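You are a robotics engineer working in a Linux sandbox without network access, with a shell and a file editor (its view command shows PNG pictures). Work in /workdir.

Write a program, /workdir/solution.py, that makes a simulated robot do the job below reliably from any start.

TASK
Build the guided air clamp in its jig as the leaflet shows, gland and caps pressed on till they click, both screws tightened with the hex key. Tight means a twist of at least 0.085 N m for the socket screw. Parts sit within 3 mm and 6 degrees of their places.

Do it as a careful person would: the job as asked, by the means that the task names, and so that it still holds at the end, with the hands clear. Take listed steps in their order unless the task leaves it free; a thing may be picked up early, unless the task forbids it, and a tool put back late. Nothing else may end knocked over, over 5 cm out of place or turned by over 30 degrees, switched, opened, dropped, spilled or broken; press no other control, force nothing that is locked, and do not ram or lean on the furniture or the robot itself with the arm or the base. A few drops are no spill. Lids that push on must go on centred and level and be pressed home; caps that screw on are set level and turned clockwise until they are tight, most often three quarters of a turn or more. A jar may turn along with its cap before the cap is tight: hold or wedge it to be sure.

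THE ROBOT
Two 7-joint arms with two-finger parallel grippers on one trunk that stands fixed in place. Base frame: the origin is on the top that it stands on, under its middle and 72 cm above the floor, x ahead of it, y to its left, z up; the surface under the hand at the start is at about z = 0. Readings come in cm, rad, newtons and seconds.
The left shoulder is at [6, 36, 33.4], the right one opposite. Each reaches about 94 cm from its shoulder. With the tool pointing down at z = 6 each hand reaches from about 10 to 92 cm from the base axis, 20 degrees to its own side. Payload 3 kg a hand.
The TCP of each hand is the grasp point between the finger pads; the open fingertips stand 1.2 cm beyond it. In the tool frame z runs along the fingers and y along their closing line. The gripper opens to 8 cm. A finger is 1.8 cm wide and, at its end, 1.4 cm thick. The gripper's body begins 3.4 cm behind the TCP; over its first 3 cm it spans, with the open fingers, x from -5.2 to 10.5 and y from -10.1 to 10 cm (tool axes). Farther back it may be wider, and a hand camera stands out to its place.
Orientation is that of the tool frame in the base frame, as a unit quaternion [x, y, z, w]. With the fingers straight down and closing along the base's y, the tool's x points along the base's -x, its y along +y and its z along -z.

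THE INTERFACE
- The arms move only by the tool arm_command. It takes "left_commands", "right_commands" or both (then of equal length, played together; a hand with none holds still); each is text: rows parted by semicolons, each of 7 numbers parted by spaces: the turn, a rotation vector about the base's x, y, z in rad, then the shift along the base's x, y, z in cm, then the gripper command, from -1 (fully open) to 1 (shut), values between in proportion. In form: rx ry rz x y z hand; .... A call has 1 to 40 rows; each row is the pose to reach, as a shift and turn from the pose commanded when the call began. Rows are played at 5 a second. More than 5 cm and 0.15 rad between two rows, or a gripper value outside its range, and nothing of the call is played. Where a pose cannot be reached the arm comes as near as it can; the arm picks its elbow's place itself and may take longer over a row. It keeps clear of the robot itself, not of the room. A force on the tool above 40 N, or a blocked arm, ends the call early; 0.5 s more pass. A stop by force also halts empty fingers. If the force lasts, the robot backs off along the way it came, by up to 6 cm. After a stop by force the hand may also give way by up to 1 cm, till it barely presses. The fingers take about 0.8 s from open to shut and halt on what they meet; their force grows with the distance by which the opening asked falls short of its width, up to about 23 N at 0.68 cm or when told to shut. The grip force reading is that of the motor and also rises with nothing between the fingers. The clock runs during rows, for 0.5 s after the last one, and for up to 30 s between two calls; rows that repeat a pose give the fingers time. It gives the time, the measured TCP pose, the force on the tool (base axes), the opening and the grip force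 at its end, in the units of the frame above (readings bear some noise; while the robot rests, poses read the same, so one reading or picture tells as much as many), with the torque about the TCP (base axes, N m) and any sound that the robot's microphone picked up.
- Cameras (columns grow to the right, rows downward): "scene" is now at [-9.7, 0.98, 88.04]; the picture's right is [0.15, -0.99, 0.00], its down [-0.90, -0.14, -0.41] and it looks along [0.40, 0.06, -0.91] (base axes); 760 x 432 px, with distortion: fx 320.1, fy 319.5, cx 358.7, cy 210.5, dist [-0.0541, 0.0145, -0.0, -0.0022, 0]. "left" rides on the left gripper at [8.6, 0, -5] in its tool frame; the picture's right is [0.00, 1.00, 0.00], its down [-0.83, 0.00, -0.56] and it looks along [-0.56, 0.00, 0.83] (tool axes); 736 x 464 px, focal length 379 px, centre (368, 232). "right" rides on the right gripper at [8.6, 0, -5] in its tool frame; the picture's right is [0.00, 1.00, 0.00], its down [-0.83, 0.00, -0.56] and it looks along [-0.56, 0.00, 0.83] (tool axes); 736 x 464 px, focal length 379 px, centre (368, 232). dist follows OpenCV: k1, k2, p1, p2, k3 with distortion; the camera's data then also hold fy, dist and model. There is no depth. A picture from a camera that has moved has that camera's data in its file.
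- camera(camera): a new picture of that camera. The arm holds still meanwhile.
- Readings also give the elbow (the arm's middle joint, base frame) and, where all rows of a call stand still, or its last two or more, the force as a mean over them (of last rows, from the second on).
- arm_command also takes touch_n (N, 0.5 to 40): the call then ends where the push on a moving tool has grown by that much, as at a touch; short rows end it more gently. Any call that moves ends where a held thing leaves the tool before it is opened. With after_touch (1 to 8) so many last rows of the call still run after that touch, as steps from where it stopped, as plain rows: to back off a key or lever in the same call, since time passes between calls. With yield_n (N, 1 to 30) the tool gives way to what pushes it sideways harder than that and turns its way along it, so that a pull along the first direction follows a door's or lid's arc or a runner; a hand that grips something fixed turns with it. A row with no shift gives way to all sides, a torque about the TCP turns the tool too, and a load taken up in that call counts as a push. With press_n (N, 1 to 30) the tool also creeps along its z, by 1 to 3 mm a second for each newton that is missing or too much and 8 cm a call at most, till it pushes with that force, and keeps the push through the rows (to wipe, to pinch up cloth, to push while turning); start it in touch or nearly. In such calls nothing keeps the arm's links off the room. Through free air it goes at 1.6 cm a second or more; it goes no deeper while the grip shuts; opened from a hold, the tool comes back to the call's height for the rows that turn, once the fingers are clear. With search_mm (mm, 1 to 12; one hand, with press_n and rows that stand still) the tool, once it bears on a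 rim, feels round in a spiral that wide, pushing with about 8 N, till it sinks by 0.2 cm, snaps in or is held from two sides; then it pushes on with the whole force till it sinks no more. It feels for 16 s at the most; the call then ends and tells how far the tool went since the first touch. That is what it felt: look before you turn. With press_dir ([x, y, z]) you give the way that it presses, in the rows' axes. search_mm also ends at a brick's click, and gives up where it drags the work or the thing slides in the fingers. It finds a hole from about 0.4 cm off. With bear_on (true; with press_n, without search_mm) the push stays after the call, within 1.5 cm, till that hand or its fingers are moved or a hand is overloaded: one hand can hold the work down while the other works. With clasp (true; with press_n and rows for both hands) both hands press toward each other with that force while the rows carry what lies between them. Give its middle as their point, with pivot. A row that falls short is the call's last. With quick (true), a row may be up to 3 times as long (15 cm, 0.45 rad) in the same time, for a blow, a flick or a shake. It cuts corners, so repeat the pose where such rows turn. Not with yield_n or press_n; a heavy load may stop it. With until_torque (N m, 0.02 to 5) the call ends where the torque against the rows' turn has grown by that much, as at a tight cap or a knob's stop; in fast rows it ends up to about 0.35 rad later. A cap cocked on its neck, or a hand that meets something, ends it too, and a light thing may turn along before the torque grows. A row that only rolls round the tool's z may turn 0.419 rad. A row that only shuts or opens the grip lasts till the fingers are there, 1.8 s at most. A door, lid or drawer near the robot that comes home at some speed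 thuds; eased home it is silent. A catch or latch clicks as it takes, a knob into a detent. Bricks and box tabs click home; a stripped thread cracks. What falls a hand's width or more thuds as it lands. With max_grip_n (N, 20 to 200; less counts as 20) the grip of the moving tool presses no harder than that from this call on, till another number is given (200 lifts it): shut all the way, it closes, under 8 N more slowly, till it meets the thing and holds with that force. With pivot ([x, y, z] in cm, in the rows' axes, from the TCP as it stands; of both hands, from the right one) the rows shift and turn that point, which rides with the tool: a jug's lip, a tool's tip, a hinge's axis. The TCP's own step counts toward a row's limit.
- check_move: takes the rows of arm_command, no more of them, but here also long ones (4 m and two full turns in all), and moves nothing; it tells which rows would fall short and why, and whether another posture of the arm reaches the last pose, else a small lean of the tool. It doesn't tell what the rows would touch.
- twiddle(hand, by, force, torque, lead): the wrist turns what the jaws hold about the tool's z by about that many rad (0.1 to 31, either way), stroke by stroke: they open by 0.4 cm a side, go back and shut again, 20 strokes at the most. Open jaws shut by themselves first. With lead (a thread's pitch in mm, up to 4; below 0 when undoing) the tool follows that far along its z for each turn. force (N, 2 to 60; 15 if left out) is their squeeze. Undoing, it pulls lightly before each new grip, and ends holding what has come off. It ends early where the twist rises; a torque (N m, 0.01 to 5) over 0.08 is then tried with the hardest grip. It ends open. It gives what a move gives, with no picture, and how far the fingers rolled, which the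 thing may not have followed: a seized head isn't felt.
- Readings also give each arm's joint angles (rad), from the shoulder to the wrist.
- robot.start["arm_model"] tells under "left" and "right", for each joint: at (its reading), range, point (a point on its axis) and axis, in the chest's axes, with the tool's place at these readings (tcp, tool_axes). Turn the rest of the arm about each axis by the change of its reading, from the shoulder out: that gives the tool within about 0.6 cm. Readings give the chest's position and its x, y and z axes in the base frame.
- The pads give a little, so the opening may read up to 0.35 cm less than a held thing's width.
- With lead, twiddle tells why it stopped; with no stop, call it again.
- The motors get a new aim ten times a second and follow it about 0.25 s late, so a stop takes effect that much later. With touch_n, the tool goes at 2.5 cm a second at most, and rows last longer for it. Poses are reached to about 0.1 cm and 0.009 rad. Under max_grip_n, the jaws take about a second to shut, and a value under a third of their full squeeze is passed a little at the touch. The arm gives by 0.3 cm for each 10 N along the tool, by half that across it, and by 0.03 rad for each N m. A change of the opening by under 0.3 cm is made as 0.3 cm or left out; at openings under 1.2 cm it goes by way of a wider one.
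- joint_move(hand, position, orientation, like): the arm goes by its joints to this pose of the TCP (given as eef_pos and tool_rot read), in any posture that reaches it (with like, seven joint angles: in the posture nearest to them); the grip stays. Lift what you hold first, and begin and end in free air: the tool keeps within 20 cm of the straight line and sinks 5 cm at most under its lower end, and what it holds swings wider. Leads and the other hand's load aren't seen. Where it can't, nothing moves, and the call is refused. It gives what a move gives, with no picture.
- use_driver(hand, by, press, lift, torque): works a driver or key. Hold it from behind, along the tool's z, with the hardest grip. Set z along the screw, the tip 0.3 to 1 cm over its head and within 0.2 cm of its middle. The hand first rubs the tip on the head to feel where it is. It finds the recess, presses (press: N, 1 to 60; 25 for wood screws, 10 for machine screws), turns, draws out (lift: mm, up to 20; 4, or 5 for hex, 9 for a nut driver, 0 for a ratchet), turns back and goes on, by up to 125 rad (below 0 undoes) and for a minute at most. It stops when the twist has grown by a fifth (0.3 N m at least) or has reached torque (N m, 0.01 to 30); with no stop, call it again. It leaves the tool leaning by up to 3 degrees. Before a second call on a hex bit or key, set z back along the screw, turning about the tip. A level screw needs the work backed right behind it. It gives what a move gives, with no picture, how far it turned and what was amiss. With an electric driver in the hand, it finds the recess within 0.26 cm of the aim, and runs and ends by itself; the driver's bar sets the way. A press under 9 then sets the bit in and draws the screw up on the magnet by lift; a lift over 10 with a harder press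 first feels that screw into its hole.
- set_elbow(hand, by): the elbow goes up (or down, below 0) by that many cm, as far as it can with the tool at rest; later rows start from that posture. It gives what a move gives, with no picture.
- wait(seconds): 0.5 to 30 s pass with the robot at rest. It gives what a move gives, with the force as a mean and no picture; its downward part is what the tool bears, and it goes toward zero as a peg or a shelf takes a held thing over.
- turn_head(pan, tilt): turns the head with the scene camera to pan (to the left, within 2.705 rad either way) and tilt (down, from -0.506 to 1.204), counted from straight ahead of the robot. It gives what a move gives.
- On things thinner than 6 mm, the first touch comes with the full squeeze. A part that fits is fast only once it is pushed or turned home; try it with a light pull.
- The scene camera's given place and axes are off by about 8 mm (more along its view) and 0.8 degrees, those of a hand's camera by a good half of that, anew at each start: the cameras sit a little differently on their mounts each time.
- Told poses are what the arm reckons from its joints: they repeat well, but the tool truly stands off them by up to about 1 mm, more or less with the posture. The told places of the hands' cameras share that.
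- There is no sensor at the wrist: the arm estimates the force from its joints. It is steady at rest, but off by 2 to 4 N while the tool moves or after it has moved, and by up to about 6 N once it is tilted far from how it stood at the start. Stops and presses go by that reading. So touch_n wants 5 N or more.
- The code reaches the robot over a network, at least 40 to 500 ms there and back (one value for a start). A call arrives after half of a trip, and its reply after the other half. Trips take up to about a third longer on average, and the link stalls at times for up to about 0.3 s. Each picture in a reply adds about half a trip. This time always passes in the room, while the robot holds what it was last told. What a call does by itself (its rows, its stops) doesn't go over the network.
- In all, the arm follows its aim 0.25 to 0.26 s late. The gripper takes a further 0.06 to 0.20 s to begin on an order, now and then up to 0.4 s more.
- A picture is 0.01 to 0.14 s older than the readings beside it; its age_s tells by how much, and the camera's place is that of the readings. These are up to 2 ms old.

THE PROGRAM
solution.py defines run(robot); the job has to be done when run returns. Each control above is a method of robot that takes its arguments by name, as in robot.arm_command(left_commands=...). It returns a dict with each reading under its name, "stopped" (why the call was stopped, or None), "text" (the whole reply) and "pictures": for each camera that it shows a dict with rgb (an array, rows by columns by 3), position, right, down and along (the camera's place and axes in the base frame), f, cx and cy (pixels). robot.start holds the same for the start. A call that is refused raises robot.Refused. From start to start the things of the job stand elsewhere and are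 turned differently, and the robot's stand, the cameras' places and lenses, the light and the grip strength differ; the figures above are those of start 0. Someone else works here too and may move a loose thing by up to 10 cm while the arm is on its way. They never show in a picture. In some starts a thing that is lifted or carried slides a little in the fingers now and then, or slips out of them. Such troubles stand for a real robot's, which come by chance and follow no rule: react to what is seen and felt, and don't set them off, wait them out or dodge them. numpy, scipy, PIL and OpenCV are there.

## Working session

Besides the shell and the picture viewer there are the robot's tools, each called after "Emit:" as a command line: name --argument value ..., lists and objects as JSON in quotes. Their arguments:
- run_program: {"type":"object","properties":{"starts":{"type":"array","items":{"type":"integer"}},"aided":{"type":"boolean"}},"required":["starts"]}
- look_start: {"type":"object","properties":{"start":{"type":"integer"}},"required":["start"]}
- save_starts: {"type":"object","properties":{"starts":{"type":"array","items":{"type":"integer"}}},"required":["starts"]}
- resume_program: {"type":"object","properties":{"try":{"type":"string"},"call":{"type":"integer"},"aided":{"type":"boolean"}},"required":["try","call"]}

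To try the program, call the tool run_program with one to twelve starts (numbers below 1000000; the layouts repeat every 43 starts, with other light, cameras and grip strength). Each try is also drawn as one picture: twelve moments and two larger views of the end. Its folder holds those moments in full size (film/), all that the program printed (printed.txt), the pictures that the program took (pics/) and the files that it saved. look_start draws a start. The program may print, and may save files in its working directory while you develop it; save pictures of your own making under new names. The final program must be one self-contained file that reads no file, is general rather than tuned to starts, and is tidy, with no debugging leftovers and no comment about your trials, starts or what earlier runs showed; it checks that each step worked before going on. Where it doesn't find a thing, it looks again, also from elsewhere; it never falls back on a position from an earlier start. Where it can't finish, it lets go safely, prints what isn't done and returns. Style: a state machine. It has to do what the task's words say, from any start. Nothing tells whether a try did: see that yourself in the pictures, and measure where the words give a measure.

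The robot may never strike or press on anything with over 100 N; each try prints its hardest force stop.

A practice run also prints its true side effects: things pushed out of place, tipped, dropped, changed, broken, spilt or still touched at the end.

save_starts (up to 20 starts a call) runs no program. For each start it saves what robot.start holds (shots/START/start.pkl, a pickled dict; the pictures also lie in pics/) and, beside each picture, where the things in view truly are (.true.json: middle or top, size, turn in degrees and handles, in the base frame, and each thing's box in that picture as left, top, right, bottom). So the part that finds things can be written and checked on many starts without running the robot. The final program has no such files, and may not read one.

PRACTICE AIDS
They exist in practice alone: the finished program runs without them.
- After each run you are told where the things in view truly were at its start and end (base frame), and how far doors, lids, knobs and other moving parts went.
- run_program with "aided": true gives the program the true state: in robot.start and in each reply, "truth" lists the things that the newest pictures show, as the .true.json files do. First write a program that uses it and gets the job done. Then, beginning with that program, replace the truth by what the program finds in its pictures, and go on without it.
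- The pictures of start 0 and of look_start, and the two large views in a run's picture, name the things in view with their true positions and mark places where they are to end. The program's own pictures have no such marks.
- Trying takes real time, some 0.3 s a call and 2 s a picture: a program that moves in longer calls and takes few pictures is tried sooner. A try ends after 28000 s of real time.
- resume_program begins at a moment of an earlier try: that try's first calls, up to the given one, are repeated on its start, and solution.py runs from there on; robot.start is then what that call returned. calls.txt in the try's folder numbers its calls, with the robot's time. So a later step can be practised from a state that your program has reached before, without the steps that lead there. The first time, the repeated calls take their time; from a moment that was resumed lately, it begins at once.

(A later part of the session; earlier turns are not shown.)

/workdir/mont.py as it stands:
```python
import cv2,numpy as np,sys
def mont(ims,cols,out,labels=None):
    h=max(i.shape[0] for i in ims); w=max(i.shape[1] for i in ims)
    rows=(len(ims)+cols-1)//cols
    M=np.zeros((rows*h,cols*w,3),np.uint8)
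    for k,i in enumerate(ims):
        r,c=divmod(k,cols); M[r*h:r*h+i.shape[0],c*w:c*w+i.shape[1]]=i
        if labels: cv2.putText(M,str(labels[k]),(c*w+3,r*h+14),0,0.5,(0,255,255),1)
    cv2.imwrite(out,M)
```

View /workdir/v/a.png

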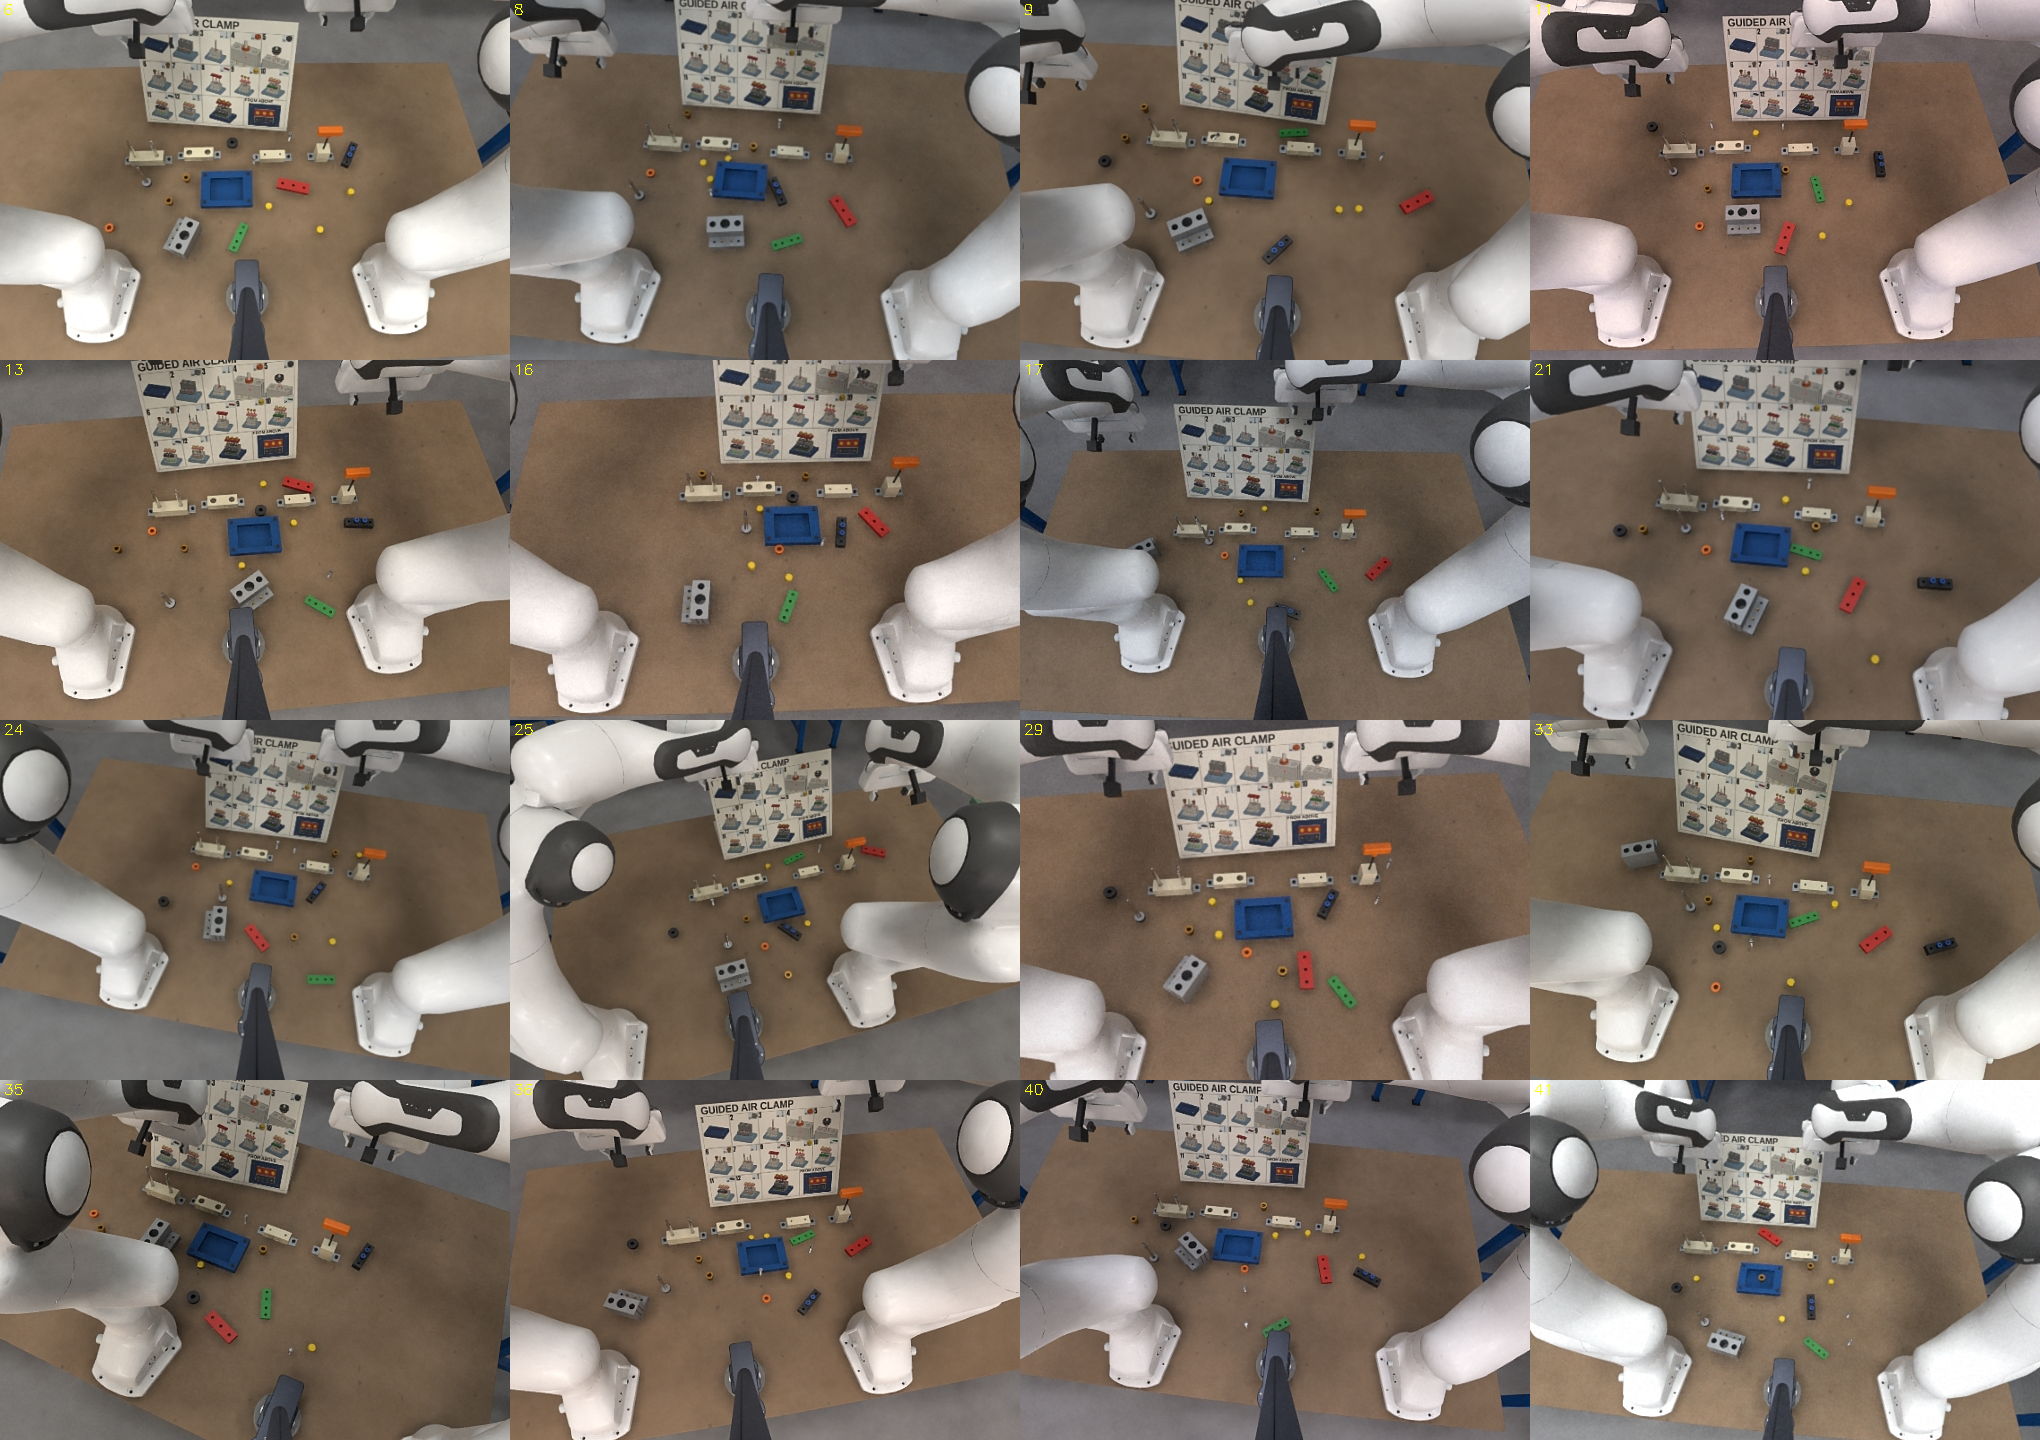

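```bash
mkdir -p /workdir/src; cd /workdir; cat > src/a_geom.py <<'E'
import cv2
import numpy as np
from scipy import ndimage
from scipy.spatial.transform import Rotation

UP = np.array([0.0, 0.0, 1.0])
SIDES = ("left", "right")


# ---------------------------------------------------------------- geometry

def turn(vector):
    """Rotation matrix of a rotation vector."""
    return Rotation.from_rotvec(vector).as_matrix()


def turn_vector(matrix):
    return Rotation.from_matrix(matrix).as_rotvec()


def frame(position=(0, 0, 0), rotation=None):
    """Homogeneous 4 x 4 pose."""
    pose = np.eye(4)
    pose[:3, 3] = position
    if rotation is not None:
        pose[:3, :3] = rotation
    return pose


def upright(x, y, z=0.0, yaw=0.0):
    return frame((x, y, z), turn(UP * yaw))


def inverse(pose):
    return frame(-pose[:3, :3].T @ pose[:3, 3], pose[:3, :3].T)


def apply(pose, points):
    return np.asarray(points, float) @ pose[:3, :3].T + pose[:3, 3]


def shifted(pose, shift):
    return frame(pose[:3, 3] + shift, pose[:3, :3])


def raised(pose, height):
    return shifted(pose, UP * height)


def yaw_of(pose):
    return np.arctan2(pose[1, 0], pose[0, 0])


def wrap(angle, period=2 * np.pi):
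    return (angle + period / 2) % period - period / 2


def unit(vectors):
    return vectors / np.maximum(np.linalg.norm(vectors, axis=-1, keepdims=True), 1e-9)


def tool_axes(yaw, tilt):
    """Tool pointing down with a level closing line; a positive tilt lifts the camera's side."""
    return turn(UP * yaw) @ turn([0, tilt, 0]) @ np.diag([-1.0, 1.0, -1.0])

E
cat > src/e_kin.py <<'E'

# -------------------------------------------------------------- kinematics

class Chain:
    """Forward and inverse kinematics of one arm, for many postures at once."""

    def __init__(self, model, chest):
        self.zero = np.array(model["at"], float)
        self.low, self.high = np.array(model["range"], float).T
        self.points = apply(chest, model["point"])
        self.axes = unit(np.array(model["axis"], float) @ chest[:3, :3].T)
        self.tool = chest @ frame(model["tcp"], np.array(model["tool_axes"], float).T)
        self.base = self.points[0]
        self.mirror = np.sign(self.axes[0, 2])

    def forward(self, joints):
        """Tool poses (n, 4, 4), points on the joints (n, 7, 3) and their axes (n, 7, 3)."""
        joints = np.atleast_2d(joints)
        pose = np.tile(np.eye(4), (len(joints), 1, 1))
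        points, axes = [], []
        for point, axis, angle in zip(self.points, self.axes, (joints - self.zero).T):
            points.append(pose[:, :3, :3] @ point + pose[:, :3, 3])
            axes.append(pose[:, :3, :3] @ axis)
            step = np.tile(np.eye(4), (len(joints), 1, 1))
            step[:, :3, :3] = turn(angle[:, None] * axis)
            step[:, :3, 3] = point - step[:, :3, :3] @ point
            pose = pose @ step
        return pose @ self.tool, np.stack(points, 1), np.stack(axes, 1)

    def seed(self, poses):
        """Elbow-up postures that point toward the poses."""
        wrist = poses[:, :3, 3] - 20.7 * poses[:, :3, 2] - self.base
        bearing = np.arctan2(wrist[:, 1], wrist[:, 0])
        joints = np.tile([0.0, 0.2, 0.0, 2.3, 0.0, 0.9, 0.0], (len(poses), 1))
        joints[:, 0] = self.mirror * bearing
        yaw = np.arctan2(-poses[:, 0, 1], poses[:, 1, 1])
        middle = (self.low[6] + self.high[6]) / 2
        joints[:, 6] = middle + wrap(self.mirror * (bearing - yaw) - middle)
        return np.clip(joints, self.low + 0.1, self.high - 0.1)

    def solve(self, poses, start=None, rounds=45):
        """Postures for the poses and their margin to the joints' ends (negative: not reached)."""
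        poses = np.asarray(poses)
        joints = self.seed(poses) if start is None else np.array(np.broadcast_to(start, (len(poses), 7)))
        for left in range(rounds, -1, -1):
            tool, points, axes = self.forward(joints)
            error = np.c_[(poses[:, :3, 3] - tool[:, :3, 3]) / 30,
                          turn_vector(poses[:, :3, :3] @ tool[:, :3, :3].transpose(0, 2, 1))]
            if left == 0:
                break
            jacobian = np.concatenate([np.cross(axes, tool[:, None, :3, 3] - points) / 30, axes], 2)
            forward = jacobian.transpose(0, 2, 1)
            back = jacobian @ np.linalg.inv(forward @ jacobian + 2e-3 * np.eye(6))
            wish = np.maximum(self.low + 0.35 - joints, 0) - np.maximum(joints - self.high + 0.35, 0)
            wish[:, 2] -= 0.25 * joints[:, 2]
            wish *= 0.6 * (left > 5)
            step = wish + (back @ (error - (forward @ wish[..., None])[..., 0])[..., None])[..., 0]
            step /= np.maximum(1, np.abs(step).max(1, keepdims=True) / 0.35)
            joints = np.clip(joints + step, self.low, self.high)
        margin = np.minimum(joints - self.low, self.high - joints).min(1)
        return joints, np.where(np.linalg.norm(error, axis=1) < 0.004, margin, -1.0)

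E
cat > t.py <<'E'
exec(open('src/a_geom.py').read()); exec(open('src/e_kin.py').read())
import pickle,time
st=pickle.load(open('shots/2/start.pkl','rb'))
chest=frame(st['chest position'],np.array(st['chest axes']).T)
np.set_printoptions(precision=2,suppress=True,linewidth=150)
for side,sg in (('left',1),('right',-1)):
    c=Chain(st['arm_model'][side],chest)
    print(c.forward(st[side+'_joint angles'])[0][0][:3,3],st[side+'_eef_pos'])
    for P in ([32,0,8],[22,sg*35,9],[22,-sg*35,9],[19,sg*36,1.5],[29,0,4.3]):
        print(side,P)
        for tilt in (0,20,35,45):
            poses=np.array([frame(P,tool_axes(np.radians(y),np.radians(tilt))) for y in range(-180,180,30)])
            t=time.time(); q,m=c.solve(poses)
            print('  ',tilt,m, round(time.time()-t,2)) if side=='left' else None
    print(q[0],m)
E
python3 t.py
```

```text
[55.94 27.94 29.81] [55.89, 27.88, 29.81]
left [32, 0, 8]
   0 [0.46 0.46 0.46 0.46 0.46 0.46 0.46 0.46 0.22 0.14 0.4  0.46] 0.03
   20 [0.47 0.51 0.6  0.67 0.71 0.69 0.63 0.54 0.48 0.34 0.29 0.36] 0.02
   35 [ 0.49  0.57  0.72  0.86  0.92  0.89  0.78  0.63  0.51  0.49 -1.    0.52] 0.02
   45 [ 0.48  0.61  0.81  0.99  1.07  1.03  0.88  0.69  0.52  0.45 -1.    0.41] 0.02
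left [22, 35, 9]
   0 [-1. -1. -1. -1. -1. -1. -1. -1. -1. -1. -1. -1.] 0.02
   20 [-1. -1. -1. -1. -1. -1. -1. -1. -1. -1. -1. -1.] 0.02
   35 [-1. -1. -1. -1. -1. -1. -1. -1. -1. -1. -1. -1.] 0.02
   45 [-1.   -1.   -1.   -1.    0.01  0.08  0.11  0.07 -1.   -1.   -1.   -1.  ] 0.02
left [22, -35, 9]
   0 [0.88 0.88 0.88 0.88 0.88 0.88 0.73 0.28 0.04 0.32 0.81 0.88] 0.02
   20 [0.89 0.79 0.65 0.51 0.53 0.67 0.8  0.59 0.23 0.31 0.92 0.95] 0.02
   35 [ 0.87  0.66 -1.   -1.   -1.   -1.    0.7   0.87  0.61  0.35  0.55  0.96] 0.02
   45 [ 0.84  0.53 -1.   -1.   -1.   -1.    0.6   0.86  0.96  0.25  0.31  0.96] 0.02
left [19, 36, 1.5]
   0 [-1. -1. -1. -1. -1. -1. -1. -1. -1. -1. -1. -1.] 0.02
   20 [-1. -1. -1. -1. -1. -1. -1. -1. -1. -1. -1. -1.] 0.02
   35 [-1. -1. -1. -1. -1. -1. -1. -1. -1. -1. -1. -1.] 0.02
   45 [-1.   -1.   -1.   -1.    0.04  0.07  0.09  0.07  0.04 -1.   -1.   -1.  ] 0.02
left [29, 0, 4.3]
   0 [0.43 0.43 0.43 0.43 0.43 0.43 0.43 0.43 0.29 0.27 0.43 0.43] 0.02
   20 [0.49 0.51 0.57 0.64 0.66 0.64 0.59 0.52 0.49 0.31 0.21 0.29] 0.02
   35 [ 0.5   0.58  0.7   0.82  0.88  0.84  0.73  0.6   0.51 -1.   -1.    0.49] 0.02
   45 [ 0.49  0.62  0.8   0.96  1.03  0.98  0.83  0.65  0.51  0.45 -1.    0.42] 0.02
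[ 1.2   0.36 -0.03  2.54 -1.72  0.71 -0.34] [ 0.49  0.62  0.8   0.96  1.03  0.98  0.83  0.65  0.51  0.45 -1.    0.42]
[ 61.28 -24.91  34.72] [61.29, -24.9, 34.74]
right [32, 0, 8]
right [22, -35, 9]
right [22, 35, 9]
right [19, -36, 1.5]
right [29, 0, 4.3]
[ 1.2   0.36 -0.03  2.54 -1.72  0.71 -0.34] [ 0.5   0.42 -1.    0.45  0.51  0.65  0.83  0.98  1.03  0.96  0.8   0.62]
```

```bash
cd /workdir; cat > src/x_test_arm.py <<'E'
import pickle
np.set_printoptions(precision=3,suppress=True,linewidth=170)
CAM=np.array([8.6,0,-5]); ALONG=np.array([-0.5614,0,0.8275])
class A:
    n=0
    def __init__(s,robot,side):
        s.r=robot; s.side=side; st=robot.start; s.take(st); s.g=-1
        s.c=Chain(st['arm_model'][side],frame(st['chest position'],np.array(st['chest axes']).T))
    def take(s,r):
        s.last=r; h=s.side
        s.pose=frame(r[h+'_eef_pos'],Rotation.from_quat(r[h+'_tool_rot']).as_matrix())
        s.q=np.array(r[h+'_joint angles']); s.w=r[h+'_gripper_width']; s.f=np.array(r[h+'_force']); s.gf=r[h+'_grasp_force']
        if r['stopped']: print('   stopped:',r['stopped'][:150])
        return r
    def jm(s,pose):
        q,m=s.c.solve([pose])
        t=s.last['clock']
        try:
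            r=s.take(s.r.joint_move(hand=s.side,position=[float(v) for v in pose[:3,3]],orientation=[float(v) for v in Rotation.from_matrix(pose[:3,:3]).as_quat()],like=[float(v) for v in q[0]]))
        except s.r.Refused as e:
            print('refused',e); return
        print('jm',s.side,m,'err',s.err(pose),'dq',s.q-q[0],'t',round(r['clock']-t,1))
    def err(s,pose): return np.r_[s.pose[:3,3]-pose[:3,3],turn_vector(s.pose[:3,:3]@pose[:3,:3].T)]
    def go(s,pose,w=None,step=4.0,hold=1,**kw):
        if w is not None: s.g=1-w/4
        rv=turn_vector(pose[:3,:3]@s.pose[:3,:3].T); d=pose[:3,3]-s.pose[:3,3]
        n=max(1,int(np.ceil(max(np.linalg.norm(d)/step,np.linalg.norm(rv)/0.13))))
        rows=[np.r_[rv*min(1,(i+1)/n),d*min(1,(i+1)/n),s.g] for i in range(n+hold)]
        txt=';'.join(' '.join('%.4f'%v for v in r) for r in rows)
        return s.take(s.r.arm_command(**{s.side+'_commands':txt},**kw))
    def view(s,target,yaw,tilt,dist):
        R=tool_axes(yaw,tilt); return frame(np.array(target)-R@(CAM+ALONG*dist),R)
    def snap(s,tag=''):
        r=s.r.camera(camera=s.side); pic=r['pictures'][s.side]; A.n+=1
        pickle.dump({'pic':pic,'tool':s.pose,'side':s.side,'tag':tag,'truth':r.get('truth'),'w':s.w},open(f'snap{A.n:03d}.pkl','wb'))
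        cv2.imwrite(f'snap{A.n:03d}.png',pic['rgb'][:,:,::-1]); s.truth=r.get('truth')
        return pic
def park(a):
    sg=1 if a.side=='left' else -1
    a.jm(frame((12,sg*72,42),tool_axes(sg*1.4,0)))
E
cat src/a_geom.py src/e_kin.py src/x_test_arm.py > solution.py; cat >> solution.py <<'E'
def run(robot):
    L,R=A(robot,'left'),A(robot,'right')
    park(L); park(R)
    robot.camera(camera='scene')
    J=[32.5,0,2]
    d=np.radians
    for a,sg in ((L,-1),(R,1)):
        a.jm(a.view(J,0,0.6,38)); a.snap('jig')
        for yaw,tilt,dist in ((0,35,22),(0,0,22),(60,30,22),(120,20,22),(180,35,22),(180,0,22),(-50,35,22)):
            p=a.view(J,sg*d(yaw),d(tilt),dist); p[2,3]=max(p[2,3],17)
            a.jm(p); a.go(p); print('   go',a.err(p)); a.snap('jig')
        if a is L:
            for dx in (0.03,0.05,0.1,0,0,-0.02):
                p=shifted(p,[dx,0,0]); a.go(p); print('   small',a.err(p))
            a.jm(raised(p,12))
            for yaw,tilt in ((0,40),(-45,45),(40,45)):
                p=a.view([29.8,41.4,5],d(yaw),d(tilt),21); a.jm(p); a.snap('body')
            a.jm(raised(p,12))
            for yaw,tilt in ((0,40),(-90,20),(180,20)):
                p=a.view([29.6,26,3],d(yaw),d(tilt),24); a.jm(p); a.snap('piston')
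            a.jm(raised(p,12))
        else:
            a.jm(raised(p,12))
            p=a.view([18,0,5],d(180),d(0),35); a.jm(p); a.snap('mast')
            p=frame((35,-25,33),tool_axes(d(140),d(-45))); a.jm(p); a.snap('mast')
        park(a)
E
```

```text
(no output)
```

Emit:
run_program --starts '[2]' --aided true

```text
start 2: the program ran to its end; ended at 110 s after 77 calls; force stops 0; side effects: none; picture: runs/008_start2/film.png
truly, at the start (base frame, cm): cylinder body middle [29.8, 41.4, 3.0], turned -8.0 degrees; piston middle [29.6, 24.4, 5.2], turned -62.0 degrees; bumper ring middle [32.5, 30.0, 0.5], turned -27.0 degrees; guide bush middle [35.0, -12.9, 1.3], turned -46.0 degrees; guide rod middle [44.0, 25.5, 5.6], turned -90.0 degrees; guide bush middle [31.5, 0.4, 2.1], turned -21.0 degrees; guide rod middle [44.0, 19.5, 5.6], turned -90.0 degrees; push plate middle [21.4, 2.9, 0.6], turned 32.0 degrees; seal plate middle [23.0, -16.0, 0.4], turned -150.0 degrees; port block middle [21.9, -30.4, 1.5], turned 160.0 degrees; rod gland middle [15.5, 12.6, 0.9], turned -36.0 degrees; lock cap middle [32.0, -39.0, 0.8], turned -126.0 degrees; lock cap middle [29.2, 11.5, 0.8], turned -133.0 degrees; lock cap middle [36.7, 14.3, 0.8], turned 118.0 degrees; socket screw middle [32.7, -32.3, 1.9], turned -148.0 degrees; socket screw middle [32.1, -24.2, 1.9], turned 176.0 degrees
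truly, at the end (base frame, cm): cylinder body middle [29.8, 41.4, 3.0], turned -8.0 degrees; piston middle [29.6, 24.4, 5.2], turned -62.0 degrees; bumper ring middle [32.5, 30.0, 0.5], turned -27.0 degrees; guide bush middle [35.0, -12.9, 1.3], turned -46.0 degrees; guide rod middle [44.0, 25.5, 5.6], turned -90.0 degrees; guide bush middle [31.5, 0.4, 2.1], turned -21.0 degrees; guide rod middle [44.0, 19.5, 5.6], turned -90.0 degrees; push plate middle [21.4, 2.9, 0.6], turned 32.0 degrees; seal plate middle [23.0, -16.0, 0.4], turned -150.0 degrees; port block middle [21.9, -30.4, 1.5], turned 160.0 degrees; rod gland middle [15.5, 12.6, 0.9], turned -36.0 degrees; lock cap middle [32.0, -39.0, 0.8], turned -126.0 degrees; lock cap middle [29.2, 11.5, 0.8], turned -133.0 degrees; lock cap middle [36.7, 14.3, 0.8], turned 118.0 degrees; socket screw middle [32.7, -32.3, 1.9], turned -148.0 degrees; socket screw middle [32.1, -24.2, 1.9], turned 176.0 degrees
0.003 -0.003 -0.004  0.008] t 1.5
jm left [0.512] err [-0.018 -0.01  -0.036 -0.001 -0.002 -0.002] dq [-0.142 -0.002  0.141  0.002  0.002 -0.004 -0.003] t 1.9
jm left [0.03] err [-0.04   0.013  0.009  0.001 -0.001 -0.01 ] dq [ 0.007 -0.003 -0.007  0.002 -0.008  0.    -0.001] t 2.1
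jm left [-1.] err [ 0.013  0.     0.019 -0.    -0.003  0.   ] dq [-1.107  1.04   1.003 -0.086 -1.78  -1.69   1.854] t 3.4
jm left [-1.] err [ 0.143 -0.07   0.099  0.005  0.005 -0.003] dq [ 0.831 -0.361 -0.599 -0.007 -0.727  0.647  0.603] t 4.4
jm left [0.606] err [ 0.02   0.     0.01  -0.001  0.002 -0.001] dq [ 0.043  0.001 -0.033 -0.002 -0.021  0.003  0.022] t 5.3
jm right [1.018] err [-0.033  0.03  -0.006  0.    -0.001  0.   ] dq [-0.025 -0.001  0.026  0.001 -0.002 -0.002  0.001] t 65.5
jm right [0.908] err [-0.042 -0.03   0.01   0.001  0.     0.002] dq [ 0.009 -0.002 -0.009  0.002  0.003 -0.001 -0.002] t 1.4
   go [ 0.038 -0.04  -0.01   0.002  0.    -0.001]
jm right [0.399] err [-0.029  0.     0.04   0.     0.     0.   ] dq [-0.085 -0.003  0.087  0.001  0.012 -0.001 -0.009] t 1.9
   go [-0.009 -0.01   0.02   0.     0.002  0.   ]
jm right [0.999] err [ 0.013  0.035  0.01  -0.001  0.002  0.005] dq [ 0.004  0.003 -0.005 -0.003 -0.     0.003 -0.003] t 2.5
   go [-0.007 -0.015  0.    -0.003 -0.001 -0.006]
jm right [0.614] err [ 0.026 -0.009 -0.01   0.001  0.004  0.006] dq [-0.09  -0.     0.088  0.001 -0.007 -0.002 -0.   ] t 1.9
   go [ 0.006  0.001 -0.01   0.002 -0.006 -0.005]
jm right [0.339] err [-0.018 -0.     0.     0.003 -0.     0.003] dq [-0.146 -0.003  0.145  0.002  0.005 -0.016 -0.002] t 2.1
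   go [-0.008 -0.01  -0.01  -0.005 -0.003 -0.006]
jm right [0.543] err [ 0.029  0.01   0.     0.002 -0.004 -0.002] dq [-0.003  0.001  0.003  0.003 -0.002 -0.006  0.003] t 2.7
   go [ 0.029  0.04   0.02   0.002  0.006 -0.002]
jm right [0.498] err [ 0.056 -0.012  0.03  -0.    -0.001  0.002] dq [ 0.06  -0.    -0.06  -0.001  0.     0.001 -0.002] t 5.1
   go [-0.054 -0.032  0.03   0.001 -0.002 -0.   ]
jm right [0.552] err [ 0.026 -0.052 -0.02   0.     0.004 -0.004] dq [-0.016 -0.     0.014 -0.     0.003  0.002  0.001] t 1.4
jm right [0.516] err [ 0.031  0.07  -0.013  0.004  0.004  0.   ] dq [ 0.001  0.002 -0.002 -0.001  0.005 -0.001 -0.005] t 5.2
jm right [0.539] err [-0.02  -0.03   0.03  -0.    -0.001 -0.   ] dq [ 0.022 -0.002 -0.022  0.001 -0.004 -0.003  0.005] t 2.5
jm right [0.606] err [-0.01  -0.01  -0.01  -0.003 -0.     0.001] dq [ 0.046 -0.001 -0.037  0.002 -0.023 -0.002  0.022] t 4.5
```

```bash
cd /workdir; head -30 runs/008_start2/printed.txt | cut -c1-200; cat runs/008_start2/calls.txt | sed -n 1,4p; sed -n 40,50p runs/008_start2/calls.txt;  python3 - <<'E'
from mont import *
import glob
L=[1,9,10,11,12,13,22,23,24]
ims=[cv2.imread(f'runs/008_start2/snap{i:03d}.png')[::-1,::-1] for i in L]
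ims[0]=cv2.imread(sorted(glob.glob('runs/008_start2/pics/*scene.png'))[-1])
mont(ims,3,'v/a.png',L)
E
```

```text
jm left [0.606] err [ 0.    -0.05  -0.03   0.     0.     0.002] dq [ 0.038 -0.001 -0.03   0.002 -0.017  0.001  0.02 ] t 3.2
jm right [0.606] err [-0.07   0.04   0.01   0.     0.     0.001] dq [ 0.043 -0.001 -0.035 -0.    -0.021  0.     0.018] t 6.4
jm left [1.018] err [-0.053 -0.02  -0.036 -0.003  0.001 -0.001] dq [-0.2    0.003  0.206  0.002 -0.009 -0.006  0.009] t 7.6
jm left [0.908] err [-0.032  0.04  -0.06  -0.005  0.003 -0.003] dq [ 0.002  0.001 -0.002  0.002  0.003  0.    -0.008] t 1.4
   go [-0.012 -0.02   0.08   0.005  0.    -0.004]
jm left [0.399] err [-0.019  0.    -0.02  -0.004  0.     0.   ] dq [-0.091 -0.     0.093  0.003  0.016 -0.004 -0.01 ] t 2.0
   go [ 0.011 -0.03   0.02   0.008  0.002  0.   ]
jm left [0.998] err [ 0.013  0.035  0.03  -0.001  0.003  0.   ] dq [ 0.009 -0.    -0.012  0.001  0.005  0.    -0.007] t 2.4
   go [-0.017  0.025  0.02  -0.002  0.001  0.003]
jm left [0.614] err [ 0.006 -0.031 -0.01  -0.004 -0.001  0.   ] dq [-0.083  0.     0.083  0.001 -0.008 -0.     0.008] t 1.9
   go [ 0.006  0.039 -0.04   0.004 -0.001 -0.002]
jm left [0.338] err [ 0.012  0.04  -0.02  -0.001 -0.    -0.004] dq [-0.141 -0.001  0.138  0.004  0.003 -0.016 -0.007] t 2.1
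   go [ 0.042  0.04  -0.01  -0.001  0.002  0.004]
jm left [0.542] err [ 0.019 -0.04  -0.01   0.002 -0.006 -0.002] dq [ 0.004  0.001 -0.003 -0.001 -0.007 -0.002  0.006] t 2.7
   go [ 0.019  0.08   0.02   0.002  0.004 -0.002]
jm left [0.497] err [ 0.016  0.022 -0.05   0.004 -0.002  0.001] dq [ 0.066 -0.    -0.064  0.002  0.    -0.004  0.003] t 5.1
   go [-0.034 -0.008  0.03  -0.004  0.004  0.   ]
   small [ 0.036  0.012  0.03  -0.004  0.004  0.   ]
   small [-0.024  0.002  0.04   0.005 -0.005  0.001]
   small [-0.034  0.012 -0.08  -0.004  0.004  0.   ]
   small [-0.044  0.002  0.04   0.005 -0.006 -0.001]
   small [ 0.066  0.012  0.02  -0.005  0.001  0.001]
   small [-0.004  0.012 -0.09  -0.004  0.004  0.   ]
jm left [0.556] err [ 0.016 -0.008  0.04   0.002 -0.003 -0.   ] dq [-0.013  0.     0.014 -0.001 -0.001  0.001 -0.001] t 1.2
jm left [0.478] err [-0.043  0.04   0.038 -0.001 -0.002 -0.002] dq [ 0.074 -0.002 -0.076  0.001 -0.001 -0.001 -0.   ] t 2.4
jm left [0.386] err [ 0.036 -0.036 -0.017  0.002 -0.002 -0.002] dq [-0.099  0.001  0.103 -0.     0.002 -0.004 -0.001] t 1.6
jm left [0.533] err [-0.007 -0.016  0.003  0.002  0.002  0.008] dq [ 0.011 -0.001 -0.012  0.001  0.003 -0.001  0.006] t 2.0
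jm left [0.626] err [-0.057 -0.006  0.003  0.005 -0.001  0.005] dq [ 0.026 -0.003 -0.025  0.003 -0.003 -0.004  0.008] t 1.5
jm left [0.512] err [-0.018 -0.01  -0.036 -0.001 -0.002 -0.002] dq [-0.142 -0.002  0.141  0.002  0.002 -0.004 -0.003] t 1.9
jm left [0.03] err [-0.04   0.013  0.009  0.001 -0.001 -0.01 ] dq [ 0.007 -0.003 -0.007  0.002 -0.008  0.    -0.001] t 2.1
1 3.2 s joint_move
2 6.4 s joint_move
3 6.5 s camera
4 10.8 s joint_move
40 50.6 s joint_move
41 52.5 s joint_move
42 52.6 s camera
43 54.6 s joint_move
44 54.7 s camera
45 58.0 s joint_move
46 58.1 s camera
47 62.4 s joint_move
48 67.7 s joint_move
49 71.9 s joint_move
50 72.0 s camera
```

View /workdir/v/a.png

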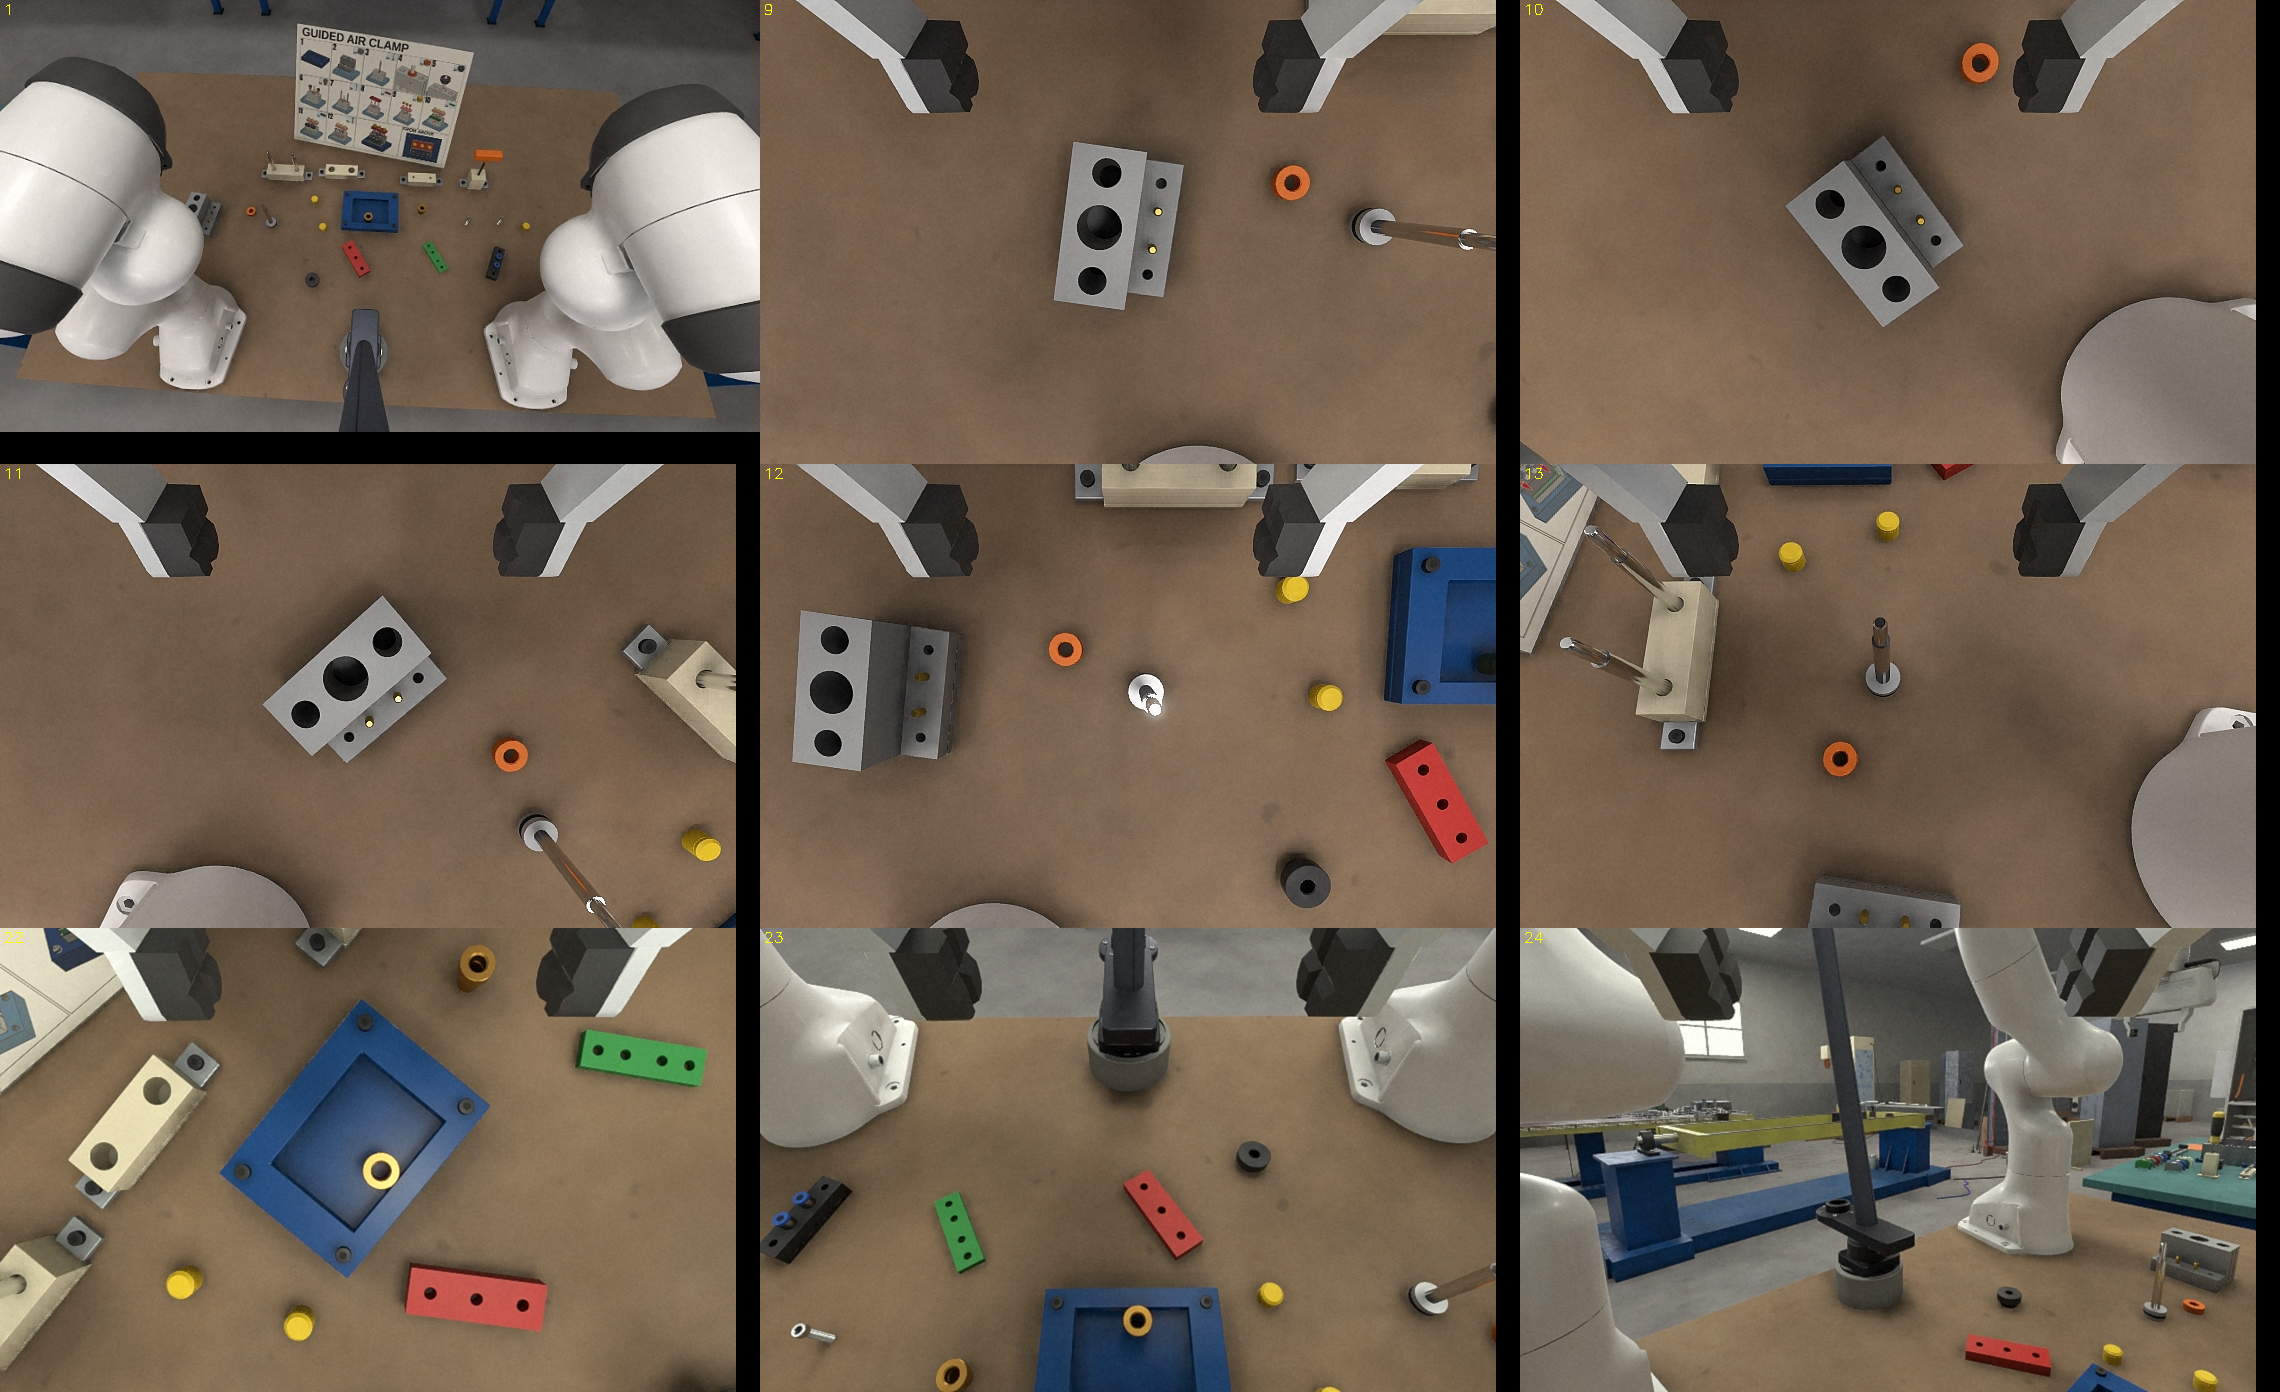

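```bash
cd /workdir; cat src/a_geom.py src/e_kin.py src/x_test_arm.py > solution.py; cat >> solution.py <<'E'
def run(robot):
    L,R=A(robot,'left'),A(robot,'right')
    park(R)
    a=L
    p=frame((32,0,16),tool_axes(-0.5,0.5))
    a.jm(raised(p,10)); a.jm(p)
    def raw(rows,**kw):
        return a.take(robot.arm_command(left_commands=';'.join(' '.join('%.4f'%v for v in r) for r in rows),**kw))
    for i in range(3):
        a.take(robot.wait(seconds=0.5)); print('wait',a.err(p))
    for i in range(3):
        raw([[0,0,0,0,0,0,-1]]); print('zero',a.err(p))
    for dx in (0.02,0.02,0.02,0.05,0.05,0.1,0.1,-0.05,-0.05,-0.05,-0.1,-0.1,1,-1):
        p=shifted(p,[dx,0,0]); raw([[0,0,0,dx,0,0,-1]]); e=a.err(p); a.take(robot.wait(seconds=1)); print('dx',dx,e,a.err(p))
    for dz in (-2,-2,-1,-0.5,-0.5,-0.2,-0.2,2,2):
        p=shifted(p,[0,0,dz]); raw([[0,0,0,0,0,dz,-1]]); e=a.err(p); a.take(robot.wait(seconds=1)); print('dz',dz,e,a.err(p))
    for n in (3,6,10):
      for s in (1,-1):
        p=shifted(p,[0,s*2,0]); raw([[0,0,0,0,s*2,0,-1]]*n); e=a.err(p); a.take(robot.wait(seconds=1)); print('hold',n,e,a.err(p))
    for dz in (-0.3,)*8:
        p=shifted(p,[0,0,dz]); raw([[0,0,0,0,0,dz*k/4,-1] for k in (1,2,3,4)],touch_n=6); e=a.err(p);  print('slow',dz,e,a.f)
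E
```

```text
(no output)
```

Emit:
run_program --starts '[2]'

```text
start 2: the program ran to its end; ended at 100 s after 75 calls; force stops 0; side effects: none; picture: runs/009_start2/film.png
truly, at the start (base frame, cm): cylinder body middle [29.8, 41.4, 3.0], turned -8.0 degrees; piston middle [29.6, 24.4, 5.2], turned -62.0 degrees; bumper ring middle [32.5, 30.0, 0.5], turned -27.0 degrees; guide bush middle [35.0, -12.9, 1.3], turned -46.0 degrees; guide rod middle [44.0, 25.5, 5.6], turned -90.0 degrees; guide bush middle [31.5, 0.4, 2.1], turned -21.0 degrees; guide rod middle [44.0, 19.5, 5.6], turned -90.0 degrees; push plate middle [21.4, 2.9, 0.6], turned 32.0 degrees; seal plate middle [23.0, -16.0, 0.4], turned -150.0 degrees; port block middle [21.9, -30.4, 1.5], turned 160.0 degrees; rod gland middle [15.5, 12.6, 0.9], turned -36.0 degrees; lock cap middle [32.0, -39.0, 0.8], turned -126.0 degrees; lock cap middle [29.2, 11.5, 0.8], turned -133.0 degrees; lock cap middle [36.7, 14.3, 0.8], turned 118.0 degrees; socket screw middle [32.7, -32.3, 1.9], turned -148.0 degrees; socket screw middle [32.1, -24.2, 1.9], turned 176.0 degrees
truly, at the end (base frame, cm): cylinder body middle [29.8, 41.4, 3.0], turned -8.0 degrees; piston middle [29.6, 24.4, 5.2], turned -62.0 degrees; bumper ring middle [32.5, 30.0, 0.5], turned -27.0 degrees; guide bush middle [35.0, -12.9, 1.3], turned -46.0 degrees; guide rod middle [44.0, 25.5, 5.6], turned -90.0 degrees; guide bush middle [31.5, 0.4, 2.1], turned -21.0 degrees; guide rod middle [44.0, 19.5, 5.6], turned -90.0 degrees; push plate middle [21.4, 2.9, 0.6], turned 32.0 degrees; seal plate middle [23.0, -16.0, 0.4], turned -150.0 degrees; port block middle [21.9, -30.4, 1.5], turned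 160.0 degrees; rod gland middle [15.5, 12.6, 0.9], turned -36.0 degrees; lock cap middle [32.0, -39.0, 0.8], turned -126.0 degrees; lock cap middle [29.2, 11.5, 0.8], turned -133.0 degrees; lock cap middle [36.7, 14.3, 0.8], turned 118.0 degrees; socket screw middle [32.7, -32.3, 1.9], turned -148.0 degrees; socket screw middle [32.1, -24.2, 1.9], turned 176.0 degrees
   -0.01  -0.001 -0.003  0.001]
dx -0.05 [ 0.04  -0.    -0.01  -0.001 -0.003  0.001] [ 0.04  -0.    -0.01  -0.001 -0.003  0.001]
dx -0.1 [ 0.05   0.01  -0.02  -0.001 -0.003  0.001] [ 0.05   0.02  -0.03  -0.001 -0.003  0.001]
dx -0.1 [ 0.05   0.    -0.01  -0.001 -0.003  0.001] [ 0.05   0.    -0.01  -0.001 -0.003  0.001]
dx 1 [-0.02   0.02  -0.02  -0.001 -0.003  0.001] [-0.02   0.01  -0.02  -0.001 -0.003  0.001]
dx -1 [ 0.03  -0.    -0.02   0.    -0.006  0.001] [ 0.02  -0.    -0.03  -0.001 -0.003  0.001]
dz -2 [ 0.01   0.01   0.04  -0.    -0.002  0.004] [-0.     0.02   0.01  -0.001 -0.003  0.001]
dz -2 [-0.    -0.04   0.02  -0.001 -0.003  0.001] [-0.04  -0.04   0.    -0.001 -0.003  0.001]
dz -1 [-0.02  -0.04   0.    -0.001 -0.003  0.001] [-0.01  -0.04   0.02  -0.001 -0.003  0.001]
dz -0.5 [-0.    -0.05   0.    -0.001 -0.003  0.001] [-0.01  -0.03   0.    -0.001 -0.003  0.001]
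dz -0.5 [-0.    -0.05  -0.07  -0.001 -0.003  0.001] [-0.    -0.06  -0.04  -0.001 -0.003  0.001]
dz -0.2 [ 0.02  -0.02   0.01  -0.001 -0.003  0.001] [ 0.03  -0.03   0.02  -0.001 -0.003  0.001]
dz -0.2 [ 0.02  -0.05  -0.02  -0.001 -0.003  0.001] [ 0.03  -0.06  -0.01  -0.001 -0.003  0.001]
dz 2 [ 0.02   0.03   0.02  -0.001 -0.004  0.004] [ 0.03   0.04  -0.02  -0.001 -0.003  0.001]
dz 2 [-0.02  -0.04  -0.07  -0.001 -0.004  0.002] [-0.01  -0.04  -0.06  -0.001 -0.004  0.004]
hold 3 [ 0.01   0.01  -0.04  -0.001 -0.004  0.004] [-0.     0.    -0.04  -0.001 -0.004  0.004]
hold 3 [-0.04   0.02   0.01   0.001 -0.004  0.001] [-0.04   0.02   0.01  -0.    -0.002  0.004]
hold 6 [ 0.01  -0.02  -0.04   0.001 -0.004  0.001] [ 0.02  -0.02  -0.04   0.001 -0.004  0.001]
hold 6 [ 0.02   0.04  -0.04  -0.001 -0.004  0.004] [ 0.02   0.04  -0.04  -0.001 -0.004  0.004]
hold 10 [-0.02  -0.01   0.04  -0.001 -0.003  0.001] [-0.02  -0.01   0.04  -0.001 -0.003  0.001]
hold 10 [-0.     0.05   0.02  -0.001 -0.004  0.004] [-0.     0.05   0.02  -0.001 -0.004  0.004]
slow -0.3 [ 0.02   0.03   0.04  -0.001 -0.003  0.001] [-1.1  1.7 -1.1]
slow -0.3 [ 0.02  -0.01  -0.03  -0.001 -0.003  0.001] [-1.5  1.7 -0.6]
slow -0.3 [ 0.03  -0.    -0.02  -0.001 -0.003  0.001] [-2.6  1.9 -0.9]
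slow -0.3 [ 0.02  -0.01  -0.03  -0.001 -0.003  0.001] [-1.7  2.1 -1. ]
slow -0.3 [ 0.04   0.01  -0.01  -0.001 -0.003  0.001] [-2.1  2.1 -0.4]
slow -0.3 [ 0.03  -0.02  -0.04  -0.001 -0.003  0.001] [-1.9  1.2 -1. ]
slow -0.3 [ 0.03  -0.02   0.03  -0.001 -0.003  0.001] [-1.7  1.1 -0.8]
slow -0.3 [ 0.02   0.     0.02  -0.001 -0.003  0.001] [-1.7  1.6 -0.9]
```

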